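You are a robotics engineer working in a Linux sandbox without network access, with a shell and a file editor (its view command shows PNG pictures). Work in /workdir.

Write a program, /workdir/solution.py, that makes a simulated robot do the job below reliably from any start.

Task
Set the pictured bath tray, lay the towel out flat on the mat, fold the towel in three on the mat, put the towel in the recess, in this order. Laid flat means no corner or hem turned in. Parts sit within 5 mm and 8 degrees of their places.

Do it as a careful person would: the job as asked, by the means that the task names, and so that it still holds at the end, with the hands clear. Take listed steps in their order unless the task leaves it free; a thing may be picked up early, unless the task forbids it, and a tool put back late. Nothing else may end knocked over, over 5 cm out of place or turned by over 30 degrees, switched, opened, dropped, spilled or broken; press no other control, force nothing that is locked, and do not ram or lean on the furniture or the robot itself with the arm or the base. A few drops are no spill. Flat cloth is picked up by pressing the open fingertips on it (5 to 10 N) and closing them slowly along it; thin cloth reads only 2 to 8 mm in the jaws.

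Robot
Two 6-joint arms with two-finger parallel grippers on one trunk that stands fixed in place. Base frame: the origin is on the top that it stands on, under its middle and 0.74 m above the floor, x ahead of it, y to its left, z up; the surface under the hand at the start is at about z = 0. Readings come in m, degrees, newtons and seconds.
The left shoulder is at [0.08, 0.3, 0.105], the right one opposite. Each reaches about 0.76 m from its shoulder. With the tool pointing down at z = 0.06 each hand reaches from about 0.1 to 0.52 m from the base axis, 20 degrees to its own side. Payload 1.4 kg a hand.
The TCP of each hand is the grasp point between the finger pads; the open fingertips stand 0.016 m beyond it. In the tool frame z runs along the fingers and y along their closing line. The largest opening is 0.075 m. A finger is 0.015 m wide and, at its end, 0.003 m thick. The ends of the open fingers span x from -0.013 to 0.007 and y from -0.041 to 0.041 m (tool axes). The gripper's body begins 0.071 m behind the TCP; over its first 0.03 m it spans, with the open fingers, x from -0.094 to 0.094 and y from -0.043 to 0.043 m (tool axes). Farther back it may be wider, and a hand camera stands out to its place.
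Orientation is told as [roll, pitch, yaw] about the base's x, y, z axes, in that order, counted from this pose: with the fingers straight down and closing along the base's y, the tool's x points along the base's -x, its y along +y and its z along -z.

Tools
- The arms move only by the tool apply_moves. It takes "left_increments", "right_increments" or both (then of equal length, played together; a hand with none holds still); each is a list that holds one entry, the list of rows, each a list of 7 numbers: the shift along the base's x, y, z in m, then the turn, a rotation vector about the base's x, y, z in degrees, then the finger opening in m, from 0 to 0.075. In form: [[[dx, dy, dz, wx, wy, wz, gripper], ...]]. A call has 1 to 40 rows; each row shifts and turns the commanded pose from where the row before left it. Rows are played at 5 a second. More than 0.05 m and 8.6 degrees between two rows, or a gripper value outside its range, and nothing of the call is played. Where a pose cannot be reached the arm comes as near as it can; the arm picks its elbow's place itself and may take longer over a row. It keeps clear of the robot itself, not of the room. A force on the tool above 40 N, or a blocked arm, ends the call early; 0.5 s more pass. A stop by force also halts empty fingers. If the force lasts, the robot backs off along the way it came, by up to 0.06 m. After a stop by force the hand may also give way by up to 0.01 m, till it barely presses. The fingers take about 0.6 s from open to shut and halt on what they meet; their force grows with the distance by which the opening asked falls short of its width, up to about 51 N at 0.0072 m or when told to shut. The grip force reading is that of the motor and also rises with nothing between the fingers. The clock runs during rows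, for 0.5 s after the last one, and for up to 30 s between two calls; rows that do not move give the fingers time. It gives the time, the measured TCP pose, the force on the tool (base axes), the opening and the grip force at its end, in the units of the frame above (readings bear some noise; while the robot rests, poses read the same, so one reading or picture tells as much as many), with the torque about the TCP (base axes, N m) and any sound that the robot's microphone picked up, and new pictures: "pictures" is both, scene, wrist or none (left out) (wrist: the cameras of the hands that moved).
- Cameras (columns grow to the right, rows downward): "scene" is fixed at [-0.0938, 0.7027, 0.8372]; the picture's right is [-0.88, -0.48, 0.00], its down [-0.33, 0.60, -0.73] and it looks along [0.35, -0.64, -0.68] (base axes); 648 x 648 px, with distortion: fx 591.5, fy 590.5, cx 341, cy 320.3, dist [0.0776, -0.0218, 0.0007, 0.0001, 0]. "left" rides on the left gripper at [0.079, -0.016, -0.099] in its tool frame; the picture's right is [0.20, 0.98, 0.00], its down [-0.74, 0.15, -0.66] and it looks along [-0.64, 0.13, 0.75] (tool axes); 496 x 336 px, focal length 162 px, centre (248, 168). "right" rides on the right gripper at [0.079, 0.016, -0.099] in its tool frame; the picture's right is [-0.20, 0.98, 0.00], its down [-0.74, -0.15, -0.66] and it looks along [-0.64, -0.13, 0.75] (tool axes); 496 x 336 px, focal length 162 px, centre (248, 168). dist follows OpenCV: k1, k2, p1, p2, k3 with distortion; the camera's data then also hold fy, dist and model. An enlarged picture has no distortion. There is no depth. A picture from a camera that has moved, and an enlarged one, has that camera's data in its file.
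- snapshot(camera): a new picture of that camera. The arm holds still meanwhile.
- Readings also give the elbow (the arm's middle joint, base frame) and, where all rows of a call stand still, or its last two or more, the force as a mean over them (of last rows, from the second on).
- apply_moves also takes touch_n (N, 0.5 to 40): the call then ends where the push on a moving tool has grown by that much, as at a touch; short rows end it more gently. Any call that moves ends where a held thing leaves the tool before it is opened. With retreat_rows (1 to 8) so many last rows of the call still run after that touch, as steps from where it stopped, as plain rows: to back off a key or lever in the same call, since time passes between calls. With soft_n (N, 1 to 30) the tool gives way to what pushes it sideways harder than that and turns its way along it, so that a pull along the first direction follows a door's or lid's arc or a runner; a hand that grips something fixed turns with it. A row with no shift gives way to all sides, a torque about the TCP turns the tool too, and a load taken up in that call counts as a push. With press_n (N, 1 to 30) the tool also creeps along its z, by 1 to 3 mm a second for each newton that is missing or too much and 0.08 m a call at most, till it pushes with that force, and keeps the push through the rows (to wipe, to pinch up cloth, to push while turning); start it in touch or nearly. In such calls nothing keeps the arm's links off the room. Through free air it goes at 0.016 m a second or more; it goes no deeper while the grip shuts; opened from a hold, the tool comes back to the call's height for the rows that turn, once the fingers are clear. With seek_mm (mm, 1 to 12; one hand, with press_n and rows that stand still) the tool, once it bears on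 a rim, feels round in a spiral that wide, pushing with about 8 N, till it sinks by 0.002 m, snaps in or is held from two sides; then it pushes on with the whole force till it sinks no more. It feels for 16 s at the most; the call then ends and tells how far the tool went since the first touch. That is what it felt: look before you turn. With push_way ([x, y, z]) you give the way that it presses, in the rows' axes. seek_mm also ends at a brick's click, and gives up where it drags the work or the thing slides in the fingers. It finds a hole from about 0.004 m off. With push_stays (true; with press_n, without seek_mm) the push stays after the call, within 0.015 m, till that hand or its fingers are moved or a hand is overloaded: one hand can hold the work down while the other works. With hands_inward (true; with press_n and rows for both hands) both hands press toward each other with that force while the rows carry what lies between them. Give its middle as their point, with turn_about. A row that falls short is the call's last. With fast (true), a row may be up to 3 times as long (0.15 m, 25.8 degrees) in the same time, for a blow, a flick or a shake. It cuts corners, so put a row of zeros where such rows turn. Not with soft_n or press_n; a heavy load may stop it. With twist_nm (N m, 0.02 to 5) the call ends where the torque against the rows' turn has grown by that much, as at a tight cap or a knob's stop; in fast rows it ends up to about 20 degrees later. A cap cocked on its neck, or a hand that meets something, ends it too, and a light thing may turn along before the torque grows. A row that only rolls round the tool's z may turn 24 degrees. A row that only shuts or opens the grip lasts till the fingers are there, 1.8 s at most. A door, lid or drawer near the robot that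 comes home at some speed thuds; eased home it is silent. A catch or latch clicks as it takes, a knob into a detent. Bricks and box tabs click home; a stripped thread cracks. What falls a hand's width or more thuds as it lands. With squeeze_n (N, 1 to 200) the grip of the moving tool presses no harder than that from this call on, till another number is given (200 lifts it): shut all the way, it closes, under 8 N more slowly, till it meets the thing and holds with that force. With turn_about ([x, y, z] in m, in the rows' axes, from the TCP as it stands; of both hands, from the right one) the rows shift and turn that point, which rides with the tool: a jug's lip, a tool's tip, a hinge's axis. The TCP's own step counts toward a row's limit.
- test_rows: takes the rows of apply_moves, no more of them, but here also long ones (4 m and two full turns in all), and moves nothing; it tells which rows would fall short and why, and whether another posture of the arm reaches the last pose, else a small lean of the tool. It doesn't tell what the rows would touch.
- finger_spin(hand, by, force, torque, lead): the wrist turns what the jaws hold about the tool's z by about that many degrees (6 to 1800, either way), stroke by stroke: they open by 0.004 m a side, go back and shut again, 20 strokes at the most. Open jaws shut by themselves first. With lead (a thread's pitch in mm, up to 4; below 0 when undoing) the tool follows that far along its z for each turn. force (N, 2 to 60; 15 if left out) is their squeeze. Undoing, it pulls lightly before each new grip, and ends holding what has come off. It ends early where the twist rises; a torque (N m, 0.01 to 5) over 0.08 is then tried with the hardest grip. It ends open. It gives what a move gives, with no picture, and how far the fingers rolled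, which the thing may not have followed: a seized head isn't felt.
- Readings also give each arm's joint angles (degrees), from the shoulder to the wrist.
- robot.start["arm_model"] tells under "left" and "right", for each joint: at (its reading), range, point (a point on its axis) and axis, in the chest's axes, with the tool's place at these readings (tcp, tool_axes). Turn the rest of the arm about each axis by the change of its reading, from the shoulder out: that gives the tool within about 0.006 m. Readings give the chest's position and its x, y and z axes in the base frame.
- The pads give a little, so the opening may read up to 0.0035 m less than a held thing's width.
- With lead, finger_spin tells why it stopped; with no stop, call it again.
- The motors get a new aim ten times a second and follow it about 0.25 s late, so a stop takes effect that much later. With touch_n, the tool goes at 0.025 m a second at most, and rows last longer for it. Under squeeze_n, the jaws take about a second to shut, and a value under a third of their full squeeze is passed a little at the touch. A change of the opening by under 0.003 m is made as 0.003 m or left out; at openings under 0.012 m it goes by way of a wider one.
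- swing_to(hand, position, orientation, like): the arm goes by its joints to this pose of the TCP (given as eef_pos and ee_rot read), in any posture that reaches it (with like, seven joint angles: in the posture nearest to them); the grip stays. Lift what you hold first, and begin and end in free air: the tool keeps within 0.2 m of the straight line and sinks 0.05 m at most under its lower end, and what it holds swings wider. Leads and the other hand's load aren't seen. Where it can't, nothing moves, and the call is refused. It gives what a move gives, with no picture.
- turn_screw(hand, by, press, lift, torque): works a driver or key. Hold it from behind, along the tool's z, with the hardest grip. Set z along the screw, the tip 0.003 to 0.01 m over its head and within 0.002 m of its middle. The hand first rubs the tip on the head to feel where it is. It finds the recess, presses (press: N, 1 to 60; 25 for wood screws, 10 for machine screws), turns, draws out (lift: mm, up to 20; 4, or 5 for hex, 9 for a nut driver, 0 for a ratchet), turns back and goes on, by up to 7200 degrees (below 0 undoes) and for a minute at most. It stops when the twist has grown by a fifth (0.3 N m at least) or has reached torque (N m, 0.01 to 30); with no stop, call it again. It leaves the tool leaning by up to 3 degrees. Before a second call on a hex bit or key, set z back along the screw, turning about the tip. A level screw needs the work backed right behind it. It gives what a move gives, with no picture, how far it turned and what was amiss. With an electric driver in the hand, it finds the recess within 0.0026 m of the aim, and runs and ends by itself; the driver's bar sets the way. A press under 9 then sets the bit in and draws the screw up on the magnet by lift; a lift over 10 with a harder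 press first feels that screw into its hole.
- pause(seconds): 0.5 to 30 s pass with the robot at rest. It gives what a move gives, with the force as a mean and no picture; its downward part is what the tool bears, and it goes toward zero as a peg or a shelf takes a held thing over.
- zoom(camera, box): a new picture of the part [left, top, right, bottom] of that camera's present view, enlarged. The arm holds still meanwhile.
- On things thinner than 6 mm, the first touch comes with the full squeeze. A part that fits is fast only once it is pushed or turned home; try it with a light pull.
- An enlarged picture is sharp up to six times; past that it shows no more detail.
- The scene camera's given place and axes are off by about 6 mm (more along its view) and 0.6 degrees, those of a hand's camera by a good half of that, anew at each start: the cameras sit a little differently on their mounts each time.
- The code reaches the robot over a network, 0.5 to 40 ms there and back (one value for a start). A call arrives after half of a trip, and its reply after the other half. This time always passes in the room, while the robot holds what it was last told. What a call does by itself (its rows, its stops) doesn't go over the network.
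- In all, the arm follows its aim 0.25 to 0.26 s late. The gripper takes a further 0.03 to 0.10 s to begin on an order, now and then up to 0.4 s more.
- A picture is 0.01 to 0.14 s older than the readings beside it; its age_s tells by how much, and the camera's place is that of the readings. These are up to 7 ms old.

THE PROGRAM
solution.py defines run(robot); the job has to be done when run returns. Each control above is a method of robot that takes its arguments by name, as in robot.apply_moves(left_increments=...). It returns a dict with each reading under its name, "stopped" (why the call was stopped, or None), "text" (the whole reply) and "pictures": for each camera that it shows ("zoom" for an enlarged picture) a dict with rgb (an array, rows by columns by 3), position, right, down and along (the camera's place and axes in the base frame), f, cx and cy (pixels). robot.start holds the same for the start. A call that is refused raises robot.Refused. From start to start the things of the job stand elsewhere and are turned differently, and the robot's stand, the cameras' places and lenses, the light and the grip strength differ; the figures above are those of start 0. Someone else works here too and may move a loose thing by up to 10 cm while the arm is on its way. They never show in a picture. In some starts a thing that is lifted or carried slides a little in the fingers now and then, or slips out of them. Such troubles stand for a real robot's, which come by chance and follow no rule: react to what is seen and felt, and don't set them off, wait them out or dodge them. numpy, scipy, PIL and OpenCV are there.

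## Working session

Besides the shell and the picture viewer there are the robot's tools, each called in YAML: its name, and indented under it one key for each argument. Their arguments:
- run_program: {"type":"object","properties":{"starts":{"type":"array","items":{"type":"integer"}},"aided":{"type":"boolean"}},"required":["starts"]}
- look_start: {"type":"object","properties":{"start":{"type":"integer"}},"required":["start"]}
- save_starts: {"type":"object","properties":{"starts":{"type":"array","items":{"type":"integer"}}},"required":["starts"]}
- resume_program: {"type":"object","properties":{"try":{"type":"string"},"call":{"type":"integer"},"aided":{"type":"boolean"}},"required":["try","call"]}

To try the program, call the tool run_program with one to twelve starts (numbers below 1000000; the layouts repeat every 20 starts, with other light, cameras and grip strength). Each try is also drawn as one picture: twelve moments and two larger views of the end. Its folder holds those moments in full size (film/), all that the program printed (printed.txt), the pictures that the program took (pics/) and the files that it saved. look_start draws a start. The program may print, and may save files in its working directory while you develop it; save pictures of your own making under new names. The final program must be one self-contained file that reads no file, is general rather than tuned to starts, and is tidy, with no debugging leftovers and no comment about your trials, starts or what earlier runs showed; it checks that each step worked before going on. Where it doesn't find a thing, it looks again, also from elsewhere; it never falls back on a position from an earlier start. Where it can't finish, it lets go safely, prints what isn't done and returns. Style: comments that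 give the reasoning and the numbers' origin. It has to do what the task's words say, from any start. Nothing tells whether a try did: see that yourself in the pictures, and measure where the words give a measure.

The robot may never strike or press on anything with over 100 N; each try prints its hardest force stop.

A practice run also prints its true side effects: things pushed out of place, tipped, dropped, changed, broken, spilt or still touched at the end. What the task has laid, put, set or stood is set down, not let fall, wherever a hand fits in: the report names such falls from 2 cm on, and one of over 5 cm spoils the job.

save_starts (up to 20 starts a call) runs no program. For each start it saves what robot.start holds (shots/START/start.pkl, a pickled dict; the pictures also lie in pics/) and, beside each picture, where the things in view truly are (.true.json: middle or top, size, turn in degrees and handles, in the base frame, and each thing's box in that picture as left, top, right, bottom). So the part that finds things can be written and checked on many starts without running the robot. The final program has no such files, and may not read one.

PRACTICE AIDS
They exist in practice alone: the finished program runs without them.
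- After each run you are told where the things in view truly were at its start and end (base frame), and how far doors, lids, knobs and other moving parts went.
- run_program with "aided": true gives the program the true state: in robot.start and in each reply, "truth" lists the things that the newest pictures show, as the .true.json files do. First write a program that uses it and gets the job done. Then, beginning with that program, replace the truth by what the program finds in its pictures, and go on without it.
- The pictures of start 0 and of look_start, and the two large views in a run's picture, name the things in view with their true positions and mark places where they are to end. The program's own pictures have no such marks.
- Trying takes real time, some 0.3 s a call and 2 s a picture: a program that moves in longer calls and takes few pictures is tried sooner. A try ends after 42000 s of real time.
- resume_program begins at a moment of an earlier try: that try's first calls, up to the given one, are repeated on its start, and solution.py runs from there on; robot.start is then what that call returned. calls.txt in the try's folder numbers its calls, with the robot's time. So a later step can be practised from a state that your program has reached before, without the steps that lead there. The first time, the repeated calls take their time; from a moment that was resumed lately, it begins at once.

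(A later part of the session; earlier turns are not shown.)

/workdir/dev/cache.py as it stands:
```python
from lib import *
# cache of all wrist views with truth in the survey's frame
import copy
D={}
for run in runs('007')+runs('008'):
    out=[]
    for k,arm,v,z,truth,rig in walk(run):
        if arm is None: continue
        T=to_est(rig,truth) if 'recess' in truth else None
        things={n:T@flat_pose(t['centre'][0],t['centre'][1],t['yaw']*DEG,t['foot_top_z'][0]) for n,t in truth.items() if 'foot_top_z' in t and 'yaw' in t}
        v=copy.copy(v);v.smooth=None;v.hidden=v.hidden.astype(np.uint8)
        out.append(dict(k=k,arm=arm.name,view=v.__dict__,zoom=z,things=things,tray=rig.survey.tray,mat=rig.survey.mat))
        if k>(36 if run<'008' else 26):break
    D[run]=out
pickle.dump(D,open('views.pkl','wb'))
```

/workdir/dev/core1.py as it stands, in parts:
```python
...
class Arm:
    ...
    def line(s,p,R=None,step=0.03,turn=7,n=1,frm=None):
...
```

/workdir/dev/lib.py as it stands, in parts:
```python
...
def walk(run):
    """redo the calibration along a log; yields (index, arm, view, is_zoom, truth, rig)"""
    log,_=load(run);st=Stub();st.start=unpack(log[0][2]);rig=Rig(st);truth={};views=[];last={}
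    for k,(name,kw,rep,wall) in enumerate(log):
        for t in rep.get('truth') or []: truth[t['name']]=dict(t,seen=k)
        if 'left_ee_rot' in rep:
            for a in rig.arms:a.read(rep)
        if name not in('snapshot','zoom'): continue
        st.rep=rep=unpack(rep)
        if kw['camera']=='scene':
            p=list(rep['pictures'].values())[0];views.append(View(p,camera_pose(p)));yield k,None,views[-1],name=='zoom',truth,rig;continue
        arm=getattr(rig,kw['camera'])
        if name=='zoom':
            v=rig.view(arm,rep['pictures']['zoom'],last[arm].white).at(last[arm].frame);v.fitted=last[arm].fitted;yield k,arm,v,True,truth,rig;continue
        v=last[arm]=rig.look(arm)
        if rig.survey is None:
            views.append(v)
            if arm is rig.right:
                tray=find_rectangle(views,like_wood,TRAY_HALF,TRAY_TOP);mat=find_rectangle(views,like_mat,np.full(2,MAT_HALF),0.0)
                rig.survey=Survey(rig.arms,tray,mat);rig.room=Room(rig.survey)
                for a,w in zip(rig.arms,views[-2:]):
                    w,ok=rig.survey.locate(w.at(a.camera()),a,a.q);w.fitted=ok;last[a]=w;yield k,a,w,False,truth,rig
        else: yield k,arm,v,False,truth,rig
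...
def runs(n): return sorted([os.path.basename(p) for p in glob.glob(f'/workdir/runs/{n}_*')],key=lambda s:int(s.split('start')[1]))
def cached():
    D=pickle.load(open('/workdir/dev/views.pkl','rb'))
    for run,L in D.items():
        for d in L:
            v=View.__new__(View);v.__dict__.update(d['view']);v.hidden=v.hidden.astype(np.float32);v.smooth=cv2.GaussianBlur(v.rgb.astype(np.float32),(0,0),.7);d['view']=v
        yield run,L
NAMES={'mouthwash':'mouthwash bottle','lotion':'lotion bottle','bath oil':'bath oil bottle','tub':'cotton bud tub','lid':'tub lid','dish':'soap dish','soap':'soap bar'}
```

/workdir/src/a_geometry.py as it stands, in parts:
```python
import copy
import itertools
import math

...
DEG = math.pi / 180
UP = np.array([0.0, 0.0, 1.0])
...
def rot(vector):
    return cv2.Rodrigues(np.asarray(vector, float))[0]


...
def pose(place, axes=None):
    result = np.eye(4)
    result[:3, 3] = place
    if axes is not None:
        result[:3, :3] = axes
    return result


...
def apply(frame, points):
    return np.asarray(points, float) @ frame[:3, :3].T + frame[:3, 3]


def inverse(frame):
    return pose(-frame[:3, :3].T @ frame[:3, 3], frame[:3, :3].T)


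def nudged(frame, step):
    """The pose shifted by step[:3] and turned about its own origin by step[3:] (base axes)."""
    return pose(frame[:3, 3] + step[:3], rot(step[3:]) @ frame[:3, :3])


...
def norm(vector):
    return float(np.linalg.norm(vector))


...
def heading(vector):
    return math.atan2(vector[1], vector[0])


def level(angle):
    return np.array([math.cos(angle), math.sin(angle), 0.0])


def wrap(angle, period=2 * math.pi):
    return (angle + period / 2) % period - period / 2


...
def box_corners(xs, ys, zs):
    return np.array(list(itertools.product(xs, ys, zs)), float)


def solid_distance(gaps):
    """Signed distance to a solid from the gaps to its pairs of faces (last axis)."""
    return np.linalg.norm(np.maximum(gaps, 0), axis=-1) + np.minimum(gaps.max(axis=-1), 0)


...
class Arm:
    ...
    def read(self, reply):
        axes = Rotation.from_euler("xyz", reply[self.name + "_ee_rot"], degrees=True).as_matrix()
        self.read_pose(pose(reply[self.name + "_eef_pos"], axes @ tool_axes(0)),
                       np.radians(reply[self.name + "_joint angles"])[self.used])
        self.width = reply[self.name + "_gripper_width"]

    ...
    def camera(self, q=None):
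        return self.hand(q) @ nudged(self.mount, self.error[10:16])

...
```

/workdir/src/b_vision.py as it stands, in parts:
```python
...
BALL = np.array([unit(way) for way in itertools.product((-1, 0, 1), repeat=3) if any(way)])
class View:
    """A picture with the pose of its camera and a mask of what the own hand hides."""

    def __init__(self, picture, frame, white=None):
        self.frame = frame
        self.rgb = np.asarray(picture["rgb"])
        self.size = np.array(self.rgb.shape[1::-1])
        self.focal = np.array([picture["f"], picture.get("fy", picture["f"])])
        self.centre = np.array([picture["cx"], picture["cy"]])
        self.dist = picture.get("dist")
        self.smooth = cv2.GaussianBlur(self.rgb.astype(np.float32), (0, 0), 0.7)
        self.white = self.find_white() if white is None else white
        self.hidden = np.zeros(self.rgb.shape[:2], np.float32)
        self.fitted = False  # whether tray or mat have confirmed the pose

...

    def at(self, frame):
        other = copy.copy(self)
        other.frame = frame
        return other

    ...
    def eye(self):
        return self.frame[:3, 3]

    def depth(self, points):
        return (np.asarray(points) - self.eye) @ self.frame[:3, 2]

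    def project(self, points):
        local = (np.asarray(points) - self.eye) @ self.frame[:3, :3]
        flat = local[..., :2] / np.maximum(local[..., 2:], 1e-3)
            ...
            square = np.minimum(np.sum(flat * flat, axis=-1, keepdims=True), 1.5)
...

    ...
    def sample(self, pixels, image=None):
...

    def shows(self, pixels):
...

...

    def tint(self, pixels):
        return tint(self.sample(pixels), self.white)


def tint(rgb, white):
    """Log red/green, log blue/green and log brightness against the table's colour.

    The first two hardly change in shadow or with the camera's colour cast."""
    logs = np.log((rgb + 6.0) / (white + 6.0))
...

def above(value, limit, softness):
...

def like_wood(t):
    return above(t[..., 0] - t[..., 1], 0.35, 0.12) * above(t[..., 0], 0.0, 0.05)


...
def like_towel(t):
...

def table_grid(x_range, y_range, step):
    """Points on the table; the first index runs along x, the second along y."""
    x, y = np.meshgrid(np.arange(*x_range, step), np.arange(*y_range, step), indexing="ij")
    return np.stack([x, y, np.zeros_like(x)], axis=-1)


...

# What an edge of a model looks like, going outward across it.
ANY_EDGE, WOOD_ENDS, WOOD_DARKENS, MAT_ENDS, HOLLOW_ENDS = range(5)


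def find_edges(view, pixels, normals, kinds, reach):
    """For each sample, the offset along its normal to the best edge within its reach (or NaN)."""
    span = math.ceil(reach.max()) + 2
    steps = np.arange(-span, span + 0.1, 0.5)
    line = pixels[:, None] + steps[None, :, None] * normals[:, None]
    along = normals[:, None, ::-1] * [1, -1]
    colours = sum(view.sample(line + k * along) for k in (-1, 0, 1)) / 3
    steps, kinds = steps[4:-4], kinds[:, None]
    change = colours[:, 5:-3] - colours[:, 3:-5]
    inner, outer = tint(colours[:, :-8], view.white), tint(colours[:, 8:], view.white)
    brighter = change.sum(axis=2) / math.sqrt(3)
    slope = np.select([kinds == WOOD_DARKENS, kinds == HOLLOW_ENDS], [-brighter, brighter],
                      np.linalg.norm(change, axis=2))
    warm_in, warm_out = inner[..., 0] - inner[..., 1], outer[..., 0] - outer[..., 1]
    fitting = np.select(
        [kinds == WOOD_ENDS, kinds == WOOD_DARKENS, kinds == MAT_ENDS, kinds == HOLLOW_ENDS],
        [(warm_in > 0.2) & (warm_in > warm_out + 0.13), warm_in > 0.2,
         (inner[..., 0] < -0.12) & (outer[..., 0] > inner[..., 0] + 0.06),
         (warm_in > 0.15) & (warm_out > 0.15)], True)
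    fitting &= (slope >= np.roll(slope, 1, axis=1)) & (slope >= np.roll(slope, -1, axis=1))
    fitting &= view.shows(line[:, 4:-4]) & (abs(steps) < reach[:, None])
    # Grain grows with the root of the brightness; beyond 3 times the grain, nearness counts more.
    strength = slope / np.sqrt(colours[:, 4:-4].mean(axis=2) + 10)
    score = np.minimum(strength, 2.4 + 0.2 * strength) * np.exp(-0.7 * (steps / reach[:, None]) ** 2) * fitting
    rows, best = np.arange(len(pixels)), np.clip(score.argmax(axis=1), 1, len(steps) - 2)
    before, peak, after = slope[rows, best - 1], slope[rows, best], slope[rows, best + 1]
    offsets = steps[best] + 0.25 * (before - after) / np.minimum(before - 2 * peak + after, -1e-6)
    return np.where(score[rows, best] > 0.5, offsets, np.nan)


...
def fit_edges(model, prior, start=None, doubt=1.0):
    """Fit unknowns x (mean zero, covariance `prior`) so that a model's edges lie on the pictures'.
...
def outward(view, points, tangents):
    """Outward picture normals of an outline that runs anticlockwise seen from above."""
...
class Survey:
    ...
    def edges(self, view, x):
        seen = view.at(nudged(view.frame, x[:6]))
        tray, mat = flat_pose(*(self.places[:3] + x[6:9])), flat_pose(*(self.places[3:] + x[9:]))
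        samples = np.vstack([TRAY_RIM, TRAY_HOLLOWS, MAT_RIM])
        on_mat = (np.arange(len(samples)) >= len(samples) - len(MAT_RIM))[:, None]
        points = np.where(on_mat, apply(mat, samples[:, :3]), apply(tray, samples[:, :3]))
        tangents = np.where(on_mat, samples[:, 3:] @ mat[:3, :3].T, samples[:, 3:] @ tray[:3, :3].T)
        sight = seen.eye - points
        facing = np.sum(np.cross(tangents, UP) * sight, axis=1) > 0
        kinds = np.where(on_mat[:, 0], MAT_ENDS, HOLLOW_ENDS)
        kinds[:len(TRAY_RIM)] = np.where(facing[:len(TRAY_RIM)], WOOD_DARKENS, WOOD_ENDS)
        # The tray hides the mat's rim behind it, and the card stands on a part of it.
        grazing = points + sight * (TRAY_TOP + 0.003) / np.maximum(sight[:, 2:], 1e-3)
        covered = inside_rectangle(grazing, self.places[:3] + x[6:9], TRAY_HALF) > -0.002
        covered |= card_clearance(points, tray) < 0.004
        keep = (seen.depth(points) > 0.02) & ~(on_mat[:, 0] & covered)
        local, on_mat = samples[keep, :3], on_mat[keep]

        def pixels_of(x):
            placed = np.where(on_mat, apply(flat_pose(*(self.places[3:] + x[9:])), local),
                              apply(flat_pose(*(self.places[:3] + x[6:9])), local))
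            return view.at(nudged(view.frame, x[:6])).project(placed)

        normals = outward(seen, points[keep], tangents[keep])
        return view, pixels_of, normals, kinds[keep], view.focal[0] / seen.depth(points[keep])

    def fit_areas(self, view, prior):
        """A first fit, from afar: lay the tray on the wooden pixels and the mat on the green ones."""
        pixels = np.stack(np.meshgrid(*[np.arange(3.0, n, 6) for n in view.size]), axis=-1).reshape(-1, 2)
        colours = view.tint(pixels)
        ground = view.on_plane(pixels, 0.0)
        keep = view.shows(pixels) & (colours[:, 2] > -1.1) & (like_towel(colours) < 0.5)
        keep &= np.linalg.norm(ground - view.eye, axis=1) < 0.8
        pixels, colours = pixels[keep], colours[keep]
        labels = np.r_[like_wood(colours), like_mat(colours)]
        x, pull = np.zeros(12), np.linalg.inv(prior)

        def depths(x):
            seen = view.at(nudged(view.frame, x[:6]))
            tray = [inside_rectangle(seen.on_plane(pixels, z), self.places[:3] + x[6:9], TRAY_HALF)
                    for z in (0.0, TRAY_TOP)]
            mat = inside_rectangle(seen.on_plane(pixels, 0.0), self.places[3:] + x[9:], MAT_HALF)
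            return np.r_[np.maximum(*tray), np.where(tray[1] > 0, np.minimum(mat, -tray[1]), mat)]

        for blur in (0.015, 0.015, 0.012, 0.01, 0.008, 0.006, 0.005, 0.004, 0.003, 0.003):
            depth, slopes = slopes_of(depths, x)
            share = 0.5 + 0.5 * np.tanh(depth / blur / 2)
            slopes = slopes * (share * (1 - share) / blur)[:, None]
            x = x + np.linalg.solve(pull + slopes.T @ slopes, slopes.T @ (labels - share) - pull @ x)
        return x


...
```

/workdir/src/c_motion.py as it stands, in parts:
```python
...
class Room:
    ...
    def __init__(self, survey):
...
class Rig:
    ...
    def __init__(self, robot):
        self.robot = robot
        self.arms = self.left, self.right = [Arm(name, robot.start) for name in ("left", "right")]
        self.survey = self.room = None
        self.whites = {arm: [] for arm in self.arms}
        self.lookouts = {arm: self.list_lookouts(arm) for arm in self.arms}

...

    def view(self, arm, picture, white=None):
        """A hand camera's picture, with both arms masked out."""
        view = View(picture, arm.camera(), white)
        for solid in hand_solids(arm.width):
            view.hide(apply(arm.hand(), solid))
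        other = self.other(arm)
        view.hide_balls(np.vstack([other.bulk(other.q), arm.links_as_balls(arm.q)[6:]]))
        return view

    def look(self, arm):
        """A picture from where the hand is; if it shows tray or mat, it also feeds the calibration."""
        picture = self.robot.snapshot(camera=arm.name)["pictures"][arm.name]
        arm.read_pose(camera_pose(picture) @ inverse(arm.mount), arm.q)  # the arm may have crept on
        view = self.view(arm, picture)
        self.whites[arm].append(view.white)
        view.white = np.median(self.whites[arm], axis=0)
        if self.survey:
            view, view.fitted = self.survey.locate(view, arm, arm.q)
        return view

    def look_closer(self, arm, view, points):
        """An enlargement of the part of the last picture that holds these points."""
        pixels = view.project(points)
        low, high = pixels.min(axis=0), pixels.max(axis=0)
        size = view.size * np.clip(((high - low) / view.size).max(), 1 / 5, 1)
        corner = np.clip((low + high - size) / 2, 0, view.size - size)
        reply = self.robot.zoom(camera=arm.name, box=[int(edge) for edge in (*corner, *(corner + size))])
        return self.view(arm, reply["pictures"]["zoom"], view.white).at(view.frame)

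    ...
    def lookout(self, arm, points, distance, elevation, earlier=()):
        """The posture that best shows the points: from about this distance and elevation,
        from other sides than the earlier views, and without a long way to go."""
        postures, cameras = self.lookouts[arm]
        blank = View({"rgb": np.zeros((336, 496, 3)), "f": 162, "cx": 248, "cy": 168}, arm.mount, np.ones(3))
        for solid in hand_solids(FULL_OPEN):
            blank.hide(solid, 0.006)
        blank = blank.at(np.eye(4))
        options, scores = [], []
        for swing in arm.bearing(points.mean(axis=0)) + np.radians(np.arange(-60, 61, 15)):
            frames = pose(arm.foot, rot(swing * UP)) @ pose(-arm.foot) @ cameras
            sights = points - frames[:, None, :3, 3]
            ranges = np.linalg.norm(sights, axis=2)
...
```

```bash
cd /workdir; python3 - <<'E'
import re
p='src/b_vision.py';s=open(p).read()
a=s.index("    def __init__(self, picture, frame, white=None):");b=s.index("    def at(self, frame):")
s=s[:a]+'''    def __init__(self, picture, frame, casts=None):
        """`casts` collects the table's hue as this camera has shown it so far."""
        self.frame = frame
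        self.rgb = np.asarray(picture["rgb"])
        self.size = np.array(self.rgb.shape[1::-1])
        self.focal = np.array([picture["f"], picture.get("fy", picture["f"])])
        self.centre = np.array([picture["cx"], picture["cy"]])
        self.dist = picture.get("dist")
        self.smooth = cv2.GaussianBlur(self.rgb.astype(np.float32), (0, 0), 0.7)
        self.white = self.find_white([] if casts is None else casts)
        self.hidden = np.zeros(self.rgb.shape[:2], np.float32)
        self.fitted = False  # whether tray or mat have confirmed the pose

    def find_white(self, casts):
        """The table's colour: its hue is the commonest bright and nearly grey one, and stays
        with the camera; its brightness follows each picture's exposure."""
        pixels = self.smooth[::3, ::3].reshape(-1, 3)
        pixels = pixels[(pixels.max(axis=1) < 245) & (pixels[:, 1] > 110)]
        hues = tint(pixels, np.ones(3))[:, :2]
        counts, reds, blues = np.histogram2d(*hues.T, (30, 34), ((-0.1, 0.2), (-0.32, 0.02)), weights=pixels[:, 1] ** 3)
        red, blue = np.unravel_index(ndimage.gaussian_filter(counts, 1.2).argmax(), counts.shape)
        if counts.any() and len(casts) < 7:
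            casts.append([reds[red] + 0.005, blues[blue] + 0.005])
        red, blue = np.median(casts, axis=0) if casts else (0.04, -0.14)
        table = pixels[np.linalg.norm(hues - [red, blue], axis=1) < 0.04, 1]
        green = np.clip(np.percentile(table, 65), 150, 220) if len(table) > 200 else 178.0
        return (green + 6) * np.exp([red, 0, blue]) - 6

'''+s[b:]
s=s.replace('''    def tint(self, pixels):
        return tint(self.sample(pixels), self.white)
''','''    def tint(self, pixels):
        return tint(self.sample(pixels), self.white)

    def telling(self, pixels):
        """Where the colour says something: not hidden, not burnt out, and not as dark as a motor."""
        colours = self.sample(pixels)
        return self.shows(pixels) & (colours.max(axis=-1) < 250) & (colours[..., 1] > 0.3 * self.white[1])
''')
s=s.replace('''        keep = view.shows(pixels) & (colours[:, 2] > -1.1) & (like_towel(colours) < 0.5)
''','''        keep = view.telling(pixels) & (like_towel(colours) < 0.5)
''')
s=s.replace('''        colours = view.tint(pixels)
        # Dark things (motors, the wall) say nothing of what lies behind them.
        voting = view.shows(pixels) & (view.depth(grid) > 0.02) & (colours[..., 2] > -1.1)
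        votes, voters = votes + voting * likeness(colours), voters + voting
    mask = np.minimum(2 * votes / voters, 1).astype(np.float32)
''','''        voting = view.telling(pixels) & (view.depth(grid) > 0.02)
        votes, voters = votes + voting * likeness(view.tint(pixels)), voters + voting
    mask = np.minimum(2 * votes / voters, 1).astype(np.float32)
''')
open(p,'w').write(s)
p='src/c_motion.py';s=open(p).read()
s=s.replace("self.whites = {arm: [] for arm in self.arms}","self.casts = {arm: [] for arm in self.arms}")
s=s.replace('''    def view(self, arm, picture, white=None):''','''    def view(self, arm, picture):''').replace("View(picture, arm.camera(), white)","View(picture, arm.camera(), self.casts[arm])")
s=s.replace('''        self.whites[arm].append(view.white)
        view.white = np.median(self.whites[arm], axis=0)
''','')
s=s.replace('reply["pictures"]["zoom"], view.white)','reply["pictures"]["zoom"])').replace('"cy": 168}, arm.mount, np.ones(3))','"cy": 168}, arm.mount)')
open(p,'w').write(s)
p='dev/lib.py';s=open(p).read()
s=s.replace("rep['pictures']['zoom'],last[arm].white)","rep['pictures']['zoom'])");open(p,'w').write(s)
E
cd dev; cat > tcal.py <<'E'
from lib import *
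import lib
old=lib.fit_edges;ST=[]
def spy(model,prior,start=None,doubt=1.0):
    r=old(model,prior,start,doubt);ST.append((r[2],r[3],round(float(r[0]@np.linalg.inv(prior)@r[0]))));return r
lib.fit_edges=spy
for run in sum([runs(n) for n in sys.argv[1:]],[]):
    out=[];n=0
    for k,arm,v,z,truth,rig in walk(run):
        if arm is None or z: continue
        m=(inverse(rig.survey.tray)@rig.survey.mat)
        out.append(f"{arm.name[0]}{'+' if v.fitted else '-'}{100*ST[-1][1]//max(1,ST[-1][0])}:{ST[-1][2]}");n+=1
        if n==12:break
    print(run,((m[:2,3]-[.005,.32])*1000).round(1),' '.join(out),(np.median(rig.casts[rig.right],axis=0)*100).round(),(np.median(rig.casts[rig.left],axis=0)*100).round())
E
python3 tcal.py 007 008
```

```text
007_start0 [ 0.2 -0. ] l+94:4 r+74:4 r+86:2 r+93:8 r+92:7 r+89:4 r+80:2 r+68:1 r+83:1 r+67:12 r+63:7 r+63:8 [  7. -12.] [  3. -12.]
007_start2 [-0.  -0.4] l+96:3 r+82:1 r+93:1 r+90:2 r+85:3 r+78:1 r+83:3 r+84:1 r+84:1 r-83:1 r+96:1 r-0:0 [  1. -11.] [  1. -10.]
007_start6 [-0.  -0.3] l+94:1 r+73:1 r+94:2 r+90:2 r+89:2 r+71:3 r+87:3 r+69:13 r+85:0 r-0:0 r+76:0 r-75:0 [-0. -8.] [  5. -11.]
007_start15 [-0.2 -0.1] l+91:3 r+80:4 r+80:3 r+91:5 r+89:3 r+85:6 r+65:4 r+86:4 r+49:2 l+98:1 l+88:2 l+93:2 [  9. -16.] [  0. -11.]
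008_start0 [ 0.2 -0.1] l+93:7 r+74:4 r+85:2 r+92:8 r+91:7 r+85:5 r+71:1 r+68:6 r+89:2 l+89:1 l+83:8 l+91:7 [  7. -12.] [  3. -14.]
008_start1 [-0.2 -0. ] l+93:5 r+80:1 r+77:3 r+85:1 r+88:3 r+63:3 r+86:2 r+91:1 r+43:1 l+93:5 l+87:5 l+81:6 [  8. -16.] [  8. -16.]
008_start2 [ 0.  -0.2] l+93:4 r+82:1 r+95:0 r+90:2 r+84:4 r+76:1 r+84:2 r+80:4 r+88:4 l+89:6 l+87:5 l+91:4 [  1. -11.] [  0. -10.]
008_start3 [-0. -0.] l+88:4 r+69:3 r+86:3 r+96:8 r+90:5 r+79:5 r+92:1 r+76:5 r+84:24 l+92:1 l+84:5 l+90:16 [  3. -12.] [  6. -14.]
008_start4 [-0.2 -0.2] l+90:1 r+75:4 r+95:3 r+90:1 r+86:3 r+73:3 r+86:4 r+71:11 r+85:4 l+89:1 l+89:3 l+82:3 [  3. -12.] [ 11. -18.]
008_start5 [-0.  -0.3] l+90:1 r+75:2 r+96:2 r+90:4 r+81:3 r+78:2 r+80:3 r+84:3 r+83:1 l+89:1 l+92:4 l+75:4 [  3. -16.] [  3. -16.]
008_start6 [-0.1 -0.3] l+95:1 r+72:1 r+93:2 r+90:2 r+89:1 r+71:3 r+85:3 r+71:13 r+84:0 l+91:3 l+92:3 l+89:9 [-0. -8.] [  5. -11.]
008_start7 [ 0.1 -0.2] l+94:2 r+64:1 r+92:4 r+87:2 r+91:1 r+86:5 r+89:2 r+76:5 r+88:2 r+85:2 r+62:0 l+90:2 [  3. -12.] [  2. -16.]
008_start8 [-0.1  0. ] l+92:5 r+66:3 r+81:3 r+95:2 r+86:2 r+87:2 r+89:2 r+78:4 [ 10. -16.] [ 15. -20.]
008_start9 [-0.1 -0. ] l+95:7 r+86:2 r+93:5 r+88:11 r+91:6 r+78:2 r+81:3 r+87:1 r+72:1 l+97:6 l+90:4 l+96:4 [  7. -16.] [  9. -16.]
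008_start10 [ 0.1 -0.3] l+91:2 r+72:4 r+93:3 r+90:1 r+87:4 r+75:4 r+80:5 r+83:5 r+80:2 l+92:3 l+92:4 l+84:4 [  5. -14.] [  2. -10.]
008_start11 [ 0.2 -0.1] l+90:2 r+65:5 r+93:3 r+89:3 r+90:6 r+71:3 r+78:4 r+88:5 r+81:3 l+89:2 l+86:4 l+86:2 [  7. -16.] [  8. -18.]
```

```bash
cd /workdir/dev; python3 cache.py; cat > t6.py <<'E'
from lib import *
S={}
def add(key,v,p):
    px=v.project(p);ok=v.shows(px)&(v.depth(p)>.03)&(v.depth(p)<.45)
    if ok.any(): S.setdefault(key,[]).append(v.tint(px[ok]))
for run,L in cached():
    for d in L:
        v=d['view']
        if d['arm']!='right' or not v.fitted: continue
        for n,full in NAMES.items():
            if full not in d['things']: continue
            T=d['things'][full];e=apply(inverse(T),v.eye);h=heading(e);el=math.atan2(e[2]-.04,norm(e[:2]))
            side=lambda r,z:apply(T,[r*level(h+a)+z*UP for a in(-.6,0,.6)])
            if n in('mouthwash','lotion','bath oil'):
                if el<65*DEG:
                    if d['zoom']:
                        for z in np.arange(2,90,4): add(('prof',n,z),v,side(.015 if z<72 else .0115,z/1000))
                    add((n,'low'),v,side(.015,.012));add((n,'high'),v,side(.015,.058));add(('label',),v,side(.015,.033));add(('capside',),v,side(.0115,.08))
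                add(('captop',),v,apply(T,[[0,0,.088]]))
            elif n=='tub':
                if el<65*DEG:
                    add((n,'low'),v,side(.02,.008));add((n,'high'),v,side(.02,.06))
                    if d['zoom']:
                        for z in np.arange(2,78,4): add(('prof',n,z),v,side(.02 if z<64 else .018,z/1000))
                add(('buds',),v,apply(T,[[0,0,.076],[.007,0,.076],[0,.007,.076]]))
            elif n=='lid':
                add((n,'top'),v,apply(T,[[0,0,.018],[.01,0,.018],[0,.01,.018]]))
                if el<65*DEG: add((n,'side'),v,side(.0205,.009))
            else: add((n,'top'),v,apply(T,[[0,0,.02],[.012,0,.02],[-.012,.006,.02]]))
        add(('table',),v,apply(d['tray'],table_grid((-.1,.25),(-.36,-.15),.03).reshape(-1,3)))
        add(('wood',),v,apply(d['tray'],table_grid((-.16,.16),(-.12,.12),.03).reshape(-1,3)+.024*UP))
        add(('bluemat',),v,apply(d['tray'],table_grid((-.33,-.22),(-.15,.0),.03).reshape(-1,3)))
for k in sorted(S,key=str):
    if k[0]=='prof': continue
    t=np.vstack(S[k]);print(k,len(t),*[np.percentile(t[:,i],[7,25,50,75,93]).round(2) for i in range(3)])
for n in('mouthwash','tub'): print(n,[(int(k[2]),(np.median(np.vstack(S[k]),axis=0)*100).round().astype(int).tolist()) for k in S if k[0]=='prof' and k[1]==n])
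E
python3 t6.py
```

```text
('bath oil', 'high') 156 [0.29 0.31 0.33 0.34 0.37] [0.51 0.57 0.61 0.64 0.66] [-1.4  -1.11 -0.95 -0.84 -0.78]
('bath oil', 'low') 188 [0.13 0.21 0.25 0.29 0.34] [0.11 0.28 0.43 0.52 0.58] [-1.71 -1.44 -1.19 -1.06 -0.79]
('bluemat',) 1037 [-0.19 -0.13 -0.03 -0.    0.06] [-0.18 -0.07  0.05  0.22  0.26] [-2.44 -1.69 -1.09 -0.62 -0.48]
('buds',) 255 [-0.02 -0.    0.    0.01  0.03] [-0.05 -0.    0.01  0.03  0.05] [-0.62 -0.13  0.    0.08  0.19]
('capside',) 526 [-0.14  0.01  0.06  0.12  0.2 ] [-0.3  -0.19 -0.13 -0.07  0.03] [-2.03 -1.82 -1.66 -1.48 -1.22]
('captop',) 199 [-0.05 -0.03 -0.01  0.01  0.03] [-0.09 -0.02  0.01  0.04  0.06] [-1.53 -1.32 -1.12 -0.88 -0.57]
('dish', 'top') 244 [-0.18 -0.12 -0.08 -0.06 -0.03] [0.   0.04 0.07 0.08 0.1 ] [-1.26 -0.85 -0.59 -0.44 -0.24]
('label',) 561 [0.   0.01 0.02 0.03 0.05] [-0.17 -0.1  -0.06 -0.04 -0.03] [-0.64 -0.43 -0.28 -0.16 -0.06]
('lid', 'side') 191 [-0.79 -0.72 -0.55 -0.4  -0.2 ] [-0.88 -0.73 -0.59 -0.46 -0.29] [-2.   -1.48 -1.19 -0.98 -0.81]
('lid', 'top') 212 [-0.62 -0.51 -0.49 -0.47 -0.45] [-0.54 -0.34 -0.32 -0.31 -0.3 ] [-0.78 -0.24 -0.17 -0.13 -0.08]
('lotion', 'high') 185 [0.   0.01 0.01 0.02 0.03] [-0.1  -0.02 -0.01 -0.    0.01] [-0.38 -0.07  0.03  0.1   0.18]
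('lotion', 'low') 187 [0.01 0.01 0.02 0.02 0.04] [-0.15 -0.05 -0.03 -0.02 -0.01] [-0.73 -0.44 -0.29 -0.18 -0.08]
('mouthwash', 'high') 208 [-1.27 -1.13 -1.03 -0.85 -0.72] [-0.13 -0.03  0.    0.02  0.03] [-0.87 -0.52 -0.36 -0.26 -0.19]
('mouthwash', 'low') 219 [-0.99 -0.79 -0.6  -0.39 -0.17] [-0.19 -0.1  -0.06 -0.03 -0.01] [-1.18 -0.88 -0.72 -0.59 -0.5 ]
('soap', 'top') 217 [-0.08 -0.05 -0.02  0.05  0.07] [-0.32 -0.23 -0.18 -0.09 -0.02] [-0.19  0.16  0.24  0.28  0.31]
('table',) 6442 [-0.05 -0.01 -0.    0.    0.04] [-0.12 -0.02 -0.01 -0.    0.02] [-0.83 -0.32 -0.13 -0.03  0.04]
('tub', 'high') 223 [0.12 0.15 0.18 0.21 0.24] [-0.67 -0.49 -0.38 -0.29 -0.21] [-1.   -0.75 -0.54 -0.46 -0.34]
('tub', 'low') 224 [0.11 0.15 0.18 0.21 0.31] [-0.71 -0.48 -0.38 -0.28 -0.18] [-1.55 -1.12 -0.84 -0.67 -0.52]
('wood',) 7362 [0.09 0.15 0.17 0.2  0.25] [-0.6  -0.4  -0.34 -0.28 -0.21] [-0.84 -0.42 -0.15  0.    0.12]
mouthwash [(2, [-5, -5, -75]), (6, [-88, -3, -68]), (10, [-88, -3, -57]), (14, [-94, -2, -54]), (18, [-49, -3, -52]), (22, [6, -11, -23]), (26, [2, -6, -23]), (30, [2, -6, -17]), (34, [2, -8, -42]), (38, [2, -6, -16]), (42, [7, -11, -20]), (46, [-77, -1, -38]), (50, [-98, 1, -34]), (54, [-105, 0, -35]), (58, [-106, 1, -34]), (62, [-110, 1, -34]), (66, [-118, 0, -35]), (70, [-122, -3, -49]), (74, [-4, -19, -185]), (78, [7, -19, -184]), (82, [6, -20, -185]), (86, [7, -19, -191])]
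tub [(2, [12, -22, -126]), (6, [31, -65, -137]), (10, [30, -69, -125]), (14, [28, -73, -122]), (18, [25, -71, -114]), (22, [25, -68, -110]), (26, [7, -15, -48]), (30, [2, -11, -42]), (34, [3, -9, -36]), (38, [3, -10, -30]), (42, [3, -8, -25]), (46, [4, -9, -43]), (50, [3, -8, -18]), (54, [5, -10, -28]), (58, [24, -56, -65]), (62, [25, -57, -64]), (66, [25, -60, -92]), (70, [24, -59, -58]), (74, [23, -56, -53])]
```

```bash
cd /workdir; python3 - <<'E'
p='src/b_vision.py';s=open(p).read()
a=s.index("def like_wood(t):");b=s.index("def table_grid(")
s=s[:a]+'''def blueness(t):
    """Log blue/green without the yellow that the lamps' bounce light gives to shadows."""
    return t[..., 1] - 0.1 * np.minimum(t[..., 2], 0)


# How much a tint looks like each material, from 0 to 1. The limits lie between the tints that
# these materials and their usual backgrounds have in light and in shade.

def like_wood(t):
    return above(t[..., 0] - t[..., 1], 0.35, 0.12) * above(t[..., 0], 0.0, 0.05)


def like_mat(t):
    return above(-t[..., 0], 0.17, 0.06) * above(-t[..., 1], -0.16, 0.05)


def like_towel(t):
    return above(t[..., 1], 0.17, 0.06) * above(t[..., 1] - t[..., 0], 0.26, 0.08)


def like_teal(t):
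    return above(-t[..., 0], 0.42, 0.12) * above(t[..., 1] - 0.4 * t[..., 0], 0.05, 0.08)


def like_green(t):
    return above(-t[..., 0], 0.3, 0.08) * above(-t[..., 1] + 0.3 * t[..., 0], 0.02, 0.07)


def like_purple(t):
    return above(t[..., 0], 0.12, 0.06) * above(t[..., 1], 0.18, 0.1)


def like_card(t):
    return above(t[..., 0], 0.11, 0.04) * above(-t[..., 1], 0.25, 0.08) * above(-t[..., 2], 0.2, 0.15)


def like_soap(t):
    yellow = above(-blueness(t), 0.11, 0.05) * above(t[..., 2] - t[..., 1], -0.6, 0.2)
    return np.maximum(yellow, above(t[..., 2], 0.22, 0.04)) * above(0.03 - 0.25 * t[..., 1] - t[..., 0], -0.03, 0.03)


def like_slate(t):
    cool = blueness(t) - t[..., 0]
    grey_blue = above(cool, 0.09, 0.04) * above(-blueness(t), -0.24, 0.04) * above(t[..., 0], -0.3, 0.06)
    return np.maximum(grey_blue, like_black(t))


def like_black(t):
    return above(-t[..., 2], 1.0, 0.3) * above(-abs(t[..., 0]), -0.25, 0.08) * above(-t[..., 1], -0.2, 0.08)


def like_pale(t):
    return above(-np.hypot(t[..., 0], blueness(t)), -0.14, 0.05) * above(t[..., 2], -0.9, 0.25)


'''+s[b:]
s=s.replace('''# What an edge of a model looks like, going outward across it.
ANY_EDGE, WOOD_ENDS, WOOD_DARKENS, MAT_ENDS, HOLLOW_ENDS = range(5)


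def find_edges(view, pixels, normals, kinds, reach):
    """For each sample, the offset along its normal to the best edge within its reach (or NaN)."""
''','''# A kind of edge is a function of the tints inside and outside it. It gives how well they fit,
# and whether the picture gets brighter (1), darker (-1) or changes in any way (0) going outward.

def warmth(t):
    return t[..., 0] - t[..., 1]


def wood_ends(inner, outer):
    return (warmth(inner) > 0.2) & (warmth(inner) > warmth(outer) + 0.13), 0


def wood_darkens(inner, outer):
    return warmth(inner) > 0.2, -1


def hollow_ends(inner, outer):
    return (warmth(inner) > 0.15) & (warmth(outer) > 0.15), 1


def mat_ends(inner, outer):
    return (inner[..., 0] < -0.12) & (outer[..., 0] > inner[..., 0] + 0.06), 0


@functools.cache
def material_ends(likeness):
    def kind(inner, outer):
        inside = likeness(inner)
        return 0.25 + 0.3 * inside + 0.45 * np.maximum(inside - likeness(outer), 0), 0
    return kind


def find_edges(view, pixels, normals, kinds, reach):
    """For each sample, the offset along its normal to the best edge within its reach (or NaN)."""
''')
a=s.index("    steps, kinds = steps[4:-4], kinds[:, None]");b=s.index("    # Grain grows with")
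s=s[:a]+'''    steps = steps[4:-4]
    change, tints = colours[:, 5:-3] - colours[:, 3:-5], tint(colours, view.white)
    slope, fitting = np.linalg.norm(change, axis=2), np.zeros(change.shape[:2])
    for kind in set(kinds):
        rows = kinds == kind
        fitting[rows], sign = kind(tints[rows, :-8], tints[rows, 8:])
        if sign:
            slope[rows] = sign * change[rows].sum(axis=2) / math.sqrt(3)
    fitting *= (slope >= np.roll(slope, 1, axis=1)) & (slope >= np.roll(slope, -1, axis=1))
    fitting *= view.shows(line[:, 4:-4]) & (abs(steps) < reach[:, None])
'''+s[b:]
s=s.replace("MAT_ENDS, HOLLOW_ENDS)","mat_ends, hollow_ends)").replace("WOOD_DARKENS, WOOD_ENDS)","wood_darkens, wood_ends)")
s=s.replace("    return above(t[..., 0] - t[..., 1], 0.35, 0.12) * above(t[..., 0], 0.0, 0.05)","    return above(warmth(t), 0.35, 0.12) * above(t[..., 0], 0.0, 0.05)")
s=s.replace('''def warmth(t):
    return t[..., 0] - t[..., 1]


def wood_ends''','def wood_ends').replace('''def blueness(t):''','''def warmth(t):
    return t[..., 0] - t[..., 1]


def blueness(t):''')
s=s.replace("def blueness(t):\n    \"\"\"Log blue/green without the yellow that the lamps' bounce light gives to shadows.\"\"\"","def blueness(t):\n    \"\"\"Log blue/green, less the yellowness that shadows have here.\"\"\"")
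open(p,'w').write(s)
p='src/a_geometry.py';s=open(p).read();s=s.replace("import copy\n","import copy\nimport functools\n");open(p,'w').write(s)
E
cat > src/d_things.py <<'E'


# ---------------------------------------------------------------- the tray's parts

def ring(half_x, half_y, corner, z, count=24):
    """Points round a rectangle with rounded corners (a circle, if they meet), and their normals."""
    turn = (np.arange(count) + 0.5) * 2 * math.pi / count
    normals = np.column_stack([np.cos(turn), np.sin(turn), 0 * turn])
    return np.sign(normals) * [half_x - corner, half_y - corner, 0] + corner * normals + z * UP, normals


def along_outline(points, step):
    """Points at equal steps round a closed outline, and for each the index of its segment."""
    closed = np.vstack([points, points[:1]])
    lengths = np.r_[0, np.cumsum(np.linalg.norm(np.diff(closed, axis=0), axis=1))]
    places = np.arange(step / 2, lengths[-1], step)
    return (np.column_stack([np.interp(places, lengths, axis) for axis in closed.T]),
            np.searchsorted(lengths, places) - 1)


class Thing:
    """A part of the tray: upright prisms, with its frame in the middle of its foot.

    solids: half length, half width, corner radius, bevel, bottom and top of each, in mm.
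    bands: the height (mm) up to which its side has each material; then the top's material.
    mark: the height (mm) of the spot whose colour tells it best from everything else."""

    def __init__(self, name, solids, bands, top, mark):
        self.name, self.frame = name, None
        self.solids = np.array(solids) / 1000
        self.half, self.height = self.solids[0, :2], self.solids[-1, -1]
        self.round = self.solids[0, 0] == self.solids[0, 2]
        self.bands, self.top = [(z / 1000, likeness) for z, likeness in bands], top
        self.mark = mark / 1000 * UP
        self.hulls = [np.vstack([ring(x - inset, y - inset, corner - inset, z)[0] for inset, z in
                                 ((bevel, low), (0, low + bevel), (0, high - bevel), (bevel, high))])
                      for x, y, corner, bevel, low, high in self.solids]
        points, normals = [], []
        for x, y, corner, _, low, high in self.solids:
            edge, ways = ring(x, y, corner, 0.0)
            side, segments = along_outline(edge, 0.009)
            ways = ways + np.roll(ways, -1, axis=0)
            ways /= np.linalg.norm(ways, axis=1, keepdims=True)
            for z in np.linspace(low, high, 2 * math.ceil((high - low) / 0.01) + 1)[1::2]:
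                points += list(side + z * UP)
                normals += list(ways[segments])
        lid = list(0.6 * side[::2] + self.height * UP) + [self.height * UP]
        self.skin, self.normals = np.array(points + lid), np.array(normals + [UP] * len(lid))
        self.materials = self.material_at(self.skin[:, 2])
        self.materials[-len(lid):] = top

    def material_at(self, heights):
        index = np.searchsorted([z for z, _ in self.bands[:-1]], heights)
        return np.array([likeness for _, likeness in self.bands])[index]

    @property
    def middle(self):
        return apply(self.frame, self.height / 2 * UP)

    @property
    def lean(self):
        return math.acos(np.clip(self.frame[2, 2], -1, 1))

    def corners(self, frame=None):
        return apply(self.frame if frame is None else frame, np.vstack(self.hulls))

    def distance(self, points):
        local = apply(inverse(self.frame), points)
        return np.min([solid_distance(np.stack(
            [solid_distance(abs(local[..., :2]) - [x - corner, y - corner]) - corner,
             abs(local[..., 2] - (low + high) / 2) - (high - low) / 2], axis=-1))
            for x, y, corner, _, low, high in self.solids], axis=0)

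    def match(self, frames, views):
        """How well the pictures show it at each of these poses: 1 at best, about 0 for nothing.

        Its skin must have its colours, and a halo round its outline must not."""
        points = np.einsum("nij,pj->npi", frames[:, :3, :3], self.skin) + frames[:, None, :3, 3]
        normals = np.einsum("nij,pj->npi", frames[:, :3, :3], self.normals)
        scores, weights = 0.0, 1e-9
        for view in views:
            sights = view.eye - points
            facing = np.sum(normals * sights, axis=2) / np.linalg.norm(sights, axis=2)
            for likeness in set(self.materials):
                own = self.materials == likeness
                means = []
                for offset, weight in ((0, np.clip(facing[:, own] - 0.15, 0, 1)),
                                       (0.008, np.exp(-((facing[:, own] + 0.2) / 0.35) ** 2))):
                    spots = points[:, own] + offset * normals[:, own]
                    pixels = view.project(spots)
                    weight = weight * view.shows(pixels) * (view.depth(spots) > 0.02)
                    area = weight.sum(axis=1) + 1e-9
                    means.append((np.sum(weight * likeness(view.tint(pixels)), axis=1) / area, area))
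                (inside, area), (halo, _) = means
                if likeness is like_pale:  # the table is pale too, so this can only speak against it
                    scores = scores + 0.5 * np.minimum(area, 4) * (inside - 1)
                else:
                    scores = scores + np.minimum(area, 4) * (inside - 0.7 * halo)
                    weights = weights + np.minimum(area, 4)
        return scores / np.maximum(weights, 3), weights

    def edges(self, view, frame_of, x):
        """Its outline in a picture, as `fit_edges` wants it."""
        frame = frame_of(x)
        corners = [view.project(apply(frame, hull)).astype(np.float32) for hull in self.hulls]
        orders = [cv2.convexHull(pixels, returnPoints=False)[:, 0] for pixels in corners]
        scale = view.focal[0] / max(view.depth(apply(frame, self.height / 2 * UP)), 0.03)
        points, normals = [], []
        for k, (hull, pixels, order) in enumerate(zip(self.hulls, corners, orders)):
            samples, segments = along_outline(hull[order], max(2.5 / scale, 0.0015))
            ways = (np.roll(pixels[order], -1, axis=0) - pixels[order])[segments]
            free = [all(cv2.pointPolygonTest(corners[j][orders[j]], tuple(map(float, pixel)), True) < -1.5
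                        for j in range(len(corners)) if j != k) for pixel in view.project(apply(frame, samples))]
            points.append(samples[free])
            normals.append((ways[:, ::-1] * [1, -1] / (np.linalg.norm(ways, axis=1, keepdims=True) + 1e-9))[free])
        points = np.vstack(points)
        kinds = np.array([material_ends(likeness) for likeness in self.material_at(points[:, 2])])
        return (view, lambda x: view.project(apply(frame_of(x), points)), np.vstack(normals), kinds,
                view.focal[0] / np.maximum(view.depth(apply(frame, points)), 0.03))

    def fit(self, frame, views, sigma, axes=None):
        """Its pose fitted to its outlines, and the share of them that was found.

        sigma: how far it may be shifted along and turned about each of `axes` (the base's)."""
        axes = np.eye(3) if axes is None else axes
        middle = frame @ pose(self.height / 2 * UP)

        def frame_of(x):
            return nudged(middle, np.r_[axes @ x[:3], axes @ x[3:]]) @ pose(-self.height / 2 * UP)

        views = [view for view in views if view.depth(self.corners(frame)).min() > 0.015]
        x, _, seen, found = fit_edges(lambda x: [self.edges(view, frame_of, x) for view in views],
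                                      np.diag(np.square(sigma)))
        return frame_of(x), found / max(seen, 12)

    def attitudes(self, fallen):
        """Turns in which it can rest, with the height of its mark: upright, or else on its side."""
        if not fallen:
            return [(rot(yaw * DEG * UP), self.mark[2]) for yaw in ([0] if self.round else range(0, 180, 15))]
        return [(rot(yaw * DEG * UP) @ rot([90 * DEG, 0, 0]), self.half[1]) for yaw in range(0, 360, 15)]

    def search(self, views, spots, fallen=False):
        """Its best pose with its mark over one of these spots, and the score of that pose."""
        attitudes = self.attitudes(fallen)
        marks = spots + attitudes[0][1] * UP
        likeness, votes, voters = self.material_at(self.mark[2:])[0], 0.0, 0.3
        for view in views:
            pixels = view.project(marks[:, None] + 0.006 * BALL[::3])
            shown = view.shows(pixels) & (view.depth(marks) > 0.02)[:, None]
            votes, voters = votes + (shown * likeness(view.tint(pixels))).mean(axis=1), voters + shown.mean(axis=1)
        votes = votes / voters
        best = (-math.inf, None)
        for _ in range(8):
            mark = marks[votes.argmax()]
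            votes = np.where(np.linalg.norm(marks - mark, axis=1) < 0.022, -1, votes)
            turns = [turn for turn, _ in attitudes]
            for step in (0.007, 0.003):
                frames = np.array([pose(mark + shift - turn @ self.mark, turn) for turn in turns
                                   for shift in step * box_corners((-1, 0, 1), (-1, 0, 1), (0,))])
                scores, _ = self.match(frames, views)
                frame = frames[scores.argmax()]
                mark, turns = apply(frame, self.mark), [rot(a * DEG * UP) @ frame[:3, :3] for a in (0, -6, 6)]
            if scores.max() > best[0]:
                best = (float(scores.max()), frame)
            if votes.max() < 0.15:
                break
        return best[1], best[0]


def bottle(name, body, mark):
    return Thing(name, [(15, 15, 15, 1.5, 0, 72), (11.5, 11.5, 11.5, 0.7, 72, 88)],
                 [(19, body), (45, like_pale), (72, body), (88, like_black)], like_black, mark)


def tray_parts():
    """The parts in the order of the card. Sizes and colours were taken from enlarged pictures."""
    return [bottle("mouthwash", like_teal, 58), bottle("lotion", like_pale, 80), bottle("bath oil", like_purple, 58),
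            Thing("tub", [(20, 20, 20, 0.7, 0, 64), (18, 18, 18, 0.7, 64, 76)],
                  [(25, like_card), (56, like_pale), (76, like_card)], like_pale, 12),
            Thing("lid", [(20.5, 20.5, 20.5, 0.7, 0, 18)], [(18, like_green)], like_green, 12),
            Thing("dish", [(36, 25, 6, 0.7, 0, 18)], [(18, like_slate)], like_slate, 14),
            Thing("soap", [(27.5, 17.5, 5, 2, 0, 21)], [(21, like_soap)], like_soap, 14)]
E
cd dev; python3 tcal.py 007 | cut -c1-110; cat > t7.py <<'E'
from lib import *
P=tray_parts();ims=[]
for run,L in cached():
    R=[d for d in L if d['arm']=='right' and not d['zoom']]
    if len(R)<8: continue
    V=[d['view'] for d in R[4:7]];tray=R[6]['tray'];T=R[7]['things']
    spots=apply(tray,table_grid((-.34,.34),(-.42,-.14),.005).reshape(-1,3));out=[];t0=time.time()
    for th in P:
        f,s=th.search(V,spots);g,sh=th.fit(f,V,[.004,.004,.0005,.002,.002,.1]);tr=T.get(NAMES[th.name])
        # runner-up
        f2,s2=th.search(V,spots[np.linalg.norm(spots[:,:2]-f[:2,3],axis=1)>.045])
        e=lambda f:(f"{norm(f[:2,3]-tr[:2,3])*1000:.0f}"+('' if th.round else f"/{wrap(heading(f[:3,0])-heading(tr[:3,0]),math.pi)/DEG:.0f}d")) if tr is not None else '?'
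        out.append(f"{th.name[:3]} {s:.2f}({s2:.2f}) {e(f)}>{e(g)} {sh:.1f}")
    print(run[2:],'|'.join(out),round(time.time()-t0))
E
python3 t7.py
```

```text
007_start0 [ 0.2 -0. ] l+94:4 r+74:4 r+86:2 r+93:8 r+92:7 r+89:4 r+80:2 r+68:1 r+83:1 r+67:12 r+63:7 r+63:8 [ 
007_start2 [-0.  -0.4] l+96:3 r+82:1 r+93:1 r+90:2 r+85:3 r+78:1 r+83:3 r+84:1 r+84:1 r-83:1 r+96:1 r-0:0 [  1
007_start6 [-0.  -0.3] l+94:1 r+73:1 r+94:2 r+90:2 r+89:2 r+71:3 r+87:3 r+69:13 r+85:0 r-0:0 r+76:0 r-75:0 [-0
007_start15 [-0.2 -0.1] l+91:3 r+80:4 r+80:3 r+91:5 r+89:3 r+85:6 r+65:4 r+86:4 r+49:2 l+98:1 l+88:2 l+93:2 [ 
7_start0 mou 0.37(0.04) 5>2 0.5|lot 0.68(0.39) 4>2 0.6|bat 0.49(0.09) 4>3 0.6|tub 0.42(0.08) 3>3 0.4|lid 0.91(0.10) 3>2 0.7|dis 0.88(0.58) 6/9d>2/0d 0.7|soa 0.92(0.80) 6/-1d>2/-1d 0.6 1
7_start2 mou 0.59(0.07) 1>1 0.7|lot 0.85(0.33) 2>2 0.6|bat 0.63(0.09) 0>2 0.7|tub 0.59(0.35) 3>1 0.7|lid 0.97(0.01) 4>2 0.9|dis 0.81(0.60) 584/78d>590/70d 0.1|soa 0.96(0.75) 3/-2d>1/-1d 0.7 1
7_start6 mou 0.46(0.06) 1>2 0.6|lot 0.67(0.43) 8>6 0.5|bat 0.65(0.11) 3>3 0.5|tub 0.52(0.45) 307>312 0.3|lid 0.95(0.10) 4>2 0.9|dis 0.59(0.68) 223/-78d>230/81d 0.3|soa 0.89(0.69) 6/-1d>3/-0d 0.7 1
7_start15 mou 0.60(0.04) 9>3 0.5|lot 0.05(0.24) 282>282 0.1|bat 0.48(0.08) 5>2 0.5|tub 0.49(0.06) 2>4 0.4|lid 0.96(0.01) 2>2 0.8|dis 0.56(0.59) 224/63d>227/60d 0.2|soa 0.77(0.42) 133/-82d>134/-82d 0.3 1
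8_start0 mou 0.47(0.05) 3>2 0.7|lot 0.62(0.33) 1>2 0.5|bat 0.59(0.09) 1>1 0.6|tub 0.36(0.21) 6>3 0.4|lid 0.95(0.02) 4>1 0.8|dis 0.87(0.68) 6/3d>2/0d 0.5|soa 0.87(0.81) 3/2d>1/-0d 0.8 1
8_start1 mou 0.48(0.06) 2>0 0.7|lot 0.86(0.81) 5>1 0.6|bat 0.58(0.10) 1>0 0.7|tub 0.65(0.19) 2>1 0.6|lid 0.97(0.05) 5>1 1.0|dis 0.86(0.56) 4/-1d>1/0d 0.9|soa 0.87(0.64) 4/-2d>1/0d 0.8 1
8_start2 mou 0.62(0.06) 2>2 0.6|lot 0.91(0.42) 2>2 0.6|bat 0.69(0.06) 3>1 0.6|tub 0.54(0.36) 5>1 0.7|lid 0.96(0.02) 3>1 0.7|dis 0.66(0.86) 572/-27d>573/-35d 0.3|soa 0.91(0.71) 1/-11d>1/-3d 0.6 1
8_start3 mou 0.60(0.06) 3>1 0.6|lot 0.77(0.29) 8>3 0.5|bat 0.55(0.08) 3>3 0.6|tub 0.70(0.26) 2>1 0.6|lid 0.95(0.04) 5>2 0.9|dis 0.93(0.60) 2/-8d>1/-1d 0.7|soa 0.83(0.75) 188/21d>178/24d 0.3 1
8_start4 mou 0.61(0.14) 4>5 0.5|lot 0.79(0.36) 5>4 0.4|bat 0.51(0.04) 4>3 0.5|tub 0.46(0.40) 3>3 0.5|lid 0.94(0.10) 4>2 0.9|dis 0.86(0.58) 6/5d>2/2d 0.7|soa 0.80(0.77) 6/2d>1/1d 0.7 1
8_start5 mou 0.48(0.04) 1>1 0.7|lot 0.75(0.36) 3>3 0.5|bat 0.63(0.09) 3>1 0.8|tub 0.62(0.24) 4>3 0.4|lid 0.97(0.03) 6>2 1.0|dis 0.67(0.60) 22/23d>13/3d 0.4|soa 0.83(0.70) 5/4d>1/1d 0.7 1
8_start6 mou 0.47(0.06) 1>2 0.6|lot 0.70(0.40) 4>6 0.5|bat 0.66(0.12) 4>2 0.5|tub 0.50(0.45) 307>313 0.4|lid 0.95(0.10) 4>2 0.9|dis 0.61(0.60) 19/-27d>20/-5d 0.3|soa 0.90(0.70) 7/-7d>3/-0d 0.7 1
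8_start7 mou 0.34(0.03) 8>3 0.6|lot 0.70(0.53) 2>2 0.8|bat 0.56(0.06) 2>2 0.6|tub 0.75(0.09) 3>2 0.8|lid 0.81(0.02) 5>1 0.8|dis 0.55(0.38) 381/5d>381/7d 0.3|soa 0.77(0.52) 164/-19d>160/-13d 0.3 1
8_start9 mou 0.59(0.08) 2>1 0.7|lot 0.54(0.28) 2>1 0.8|bat 0.55(0.11) 1>0 0.7|tub 0.46(0.13) 5>1 0.7|lid 0.95(0.05) 5>0 0.9|dis 0.85(0.54) 2/0d>1/-0d 0.8|soa 0.89(0.76) 5/6d>1/-1d 0.8 1
8_start10 mou 0.59(0.15) 3>2 0.7|lot 0.56(0.37) 2>2 0.6|bat 0.60(0.08) 5>4 0.7|tub 0.57(0.35) 3>4 0.6|lid 0.99(0.03) 5>2 1.0|dis 0.96(0.80) 9/2d>4/0d 0.8|soa 0.96(0.72) 7/3d>2/0d 0.8 1
8_start11 mou 0.30(0.09) 2>0 0.6|lot 0.92(0.37) 3>2 0.4|bat 0.55(0.10) 2>0 0.8|tub 0.53(0.29) 1>1 0.5|lid 0.96(0.07) 5>1 0.9|dis 0.86(0.85) 8/-1d>1/0d 0.7|soa 0.70(0.55) 219/61d>217/56d 0.2 1
```

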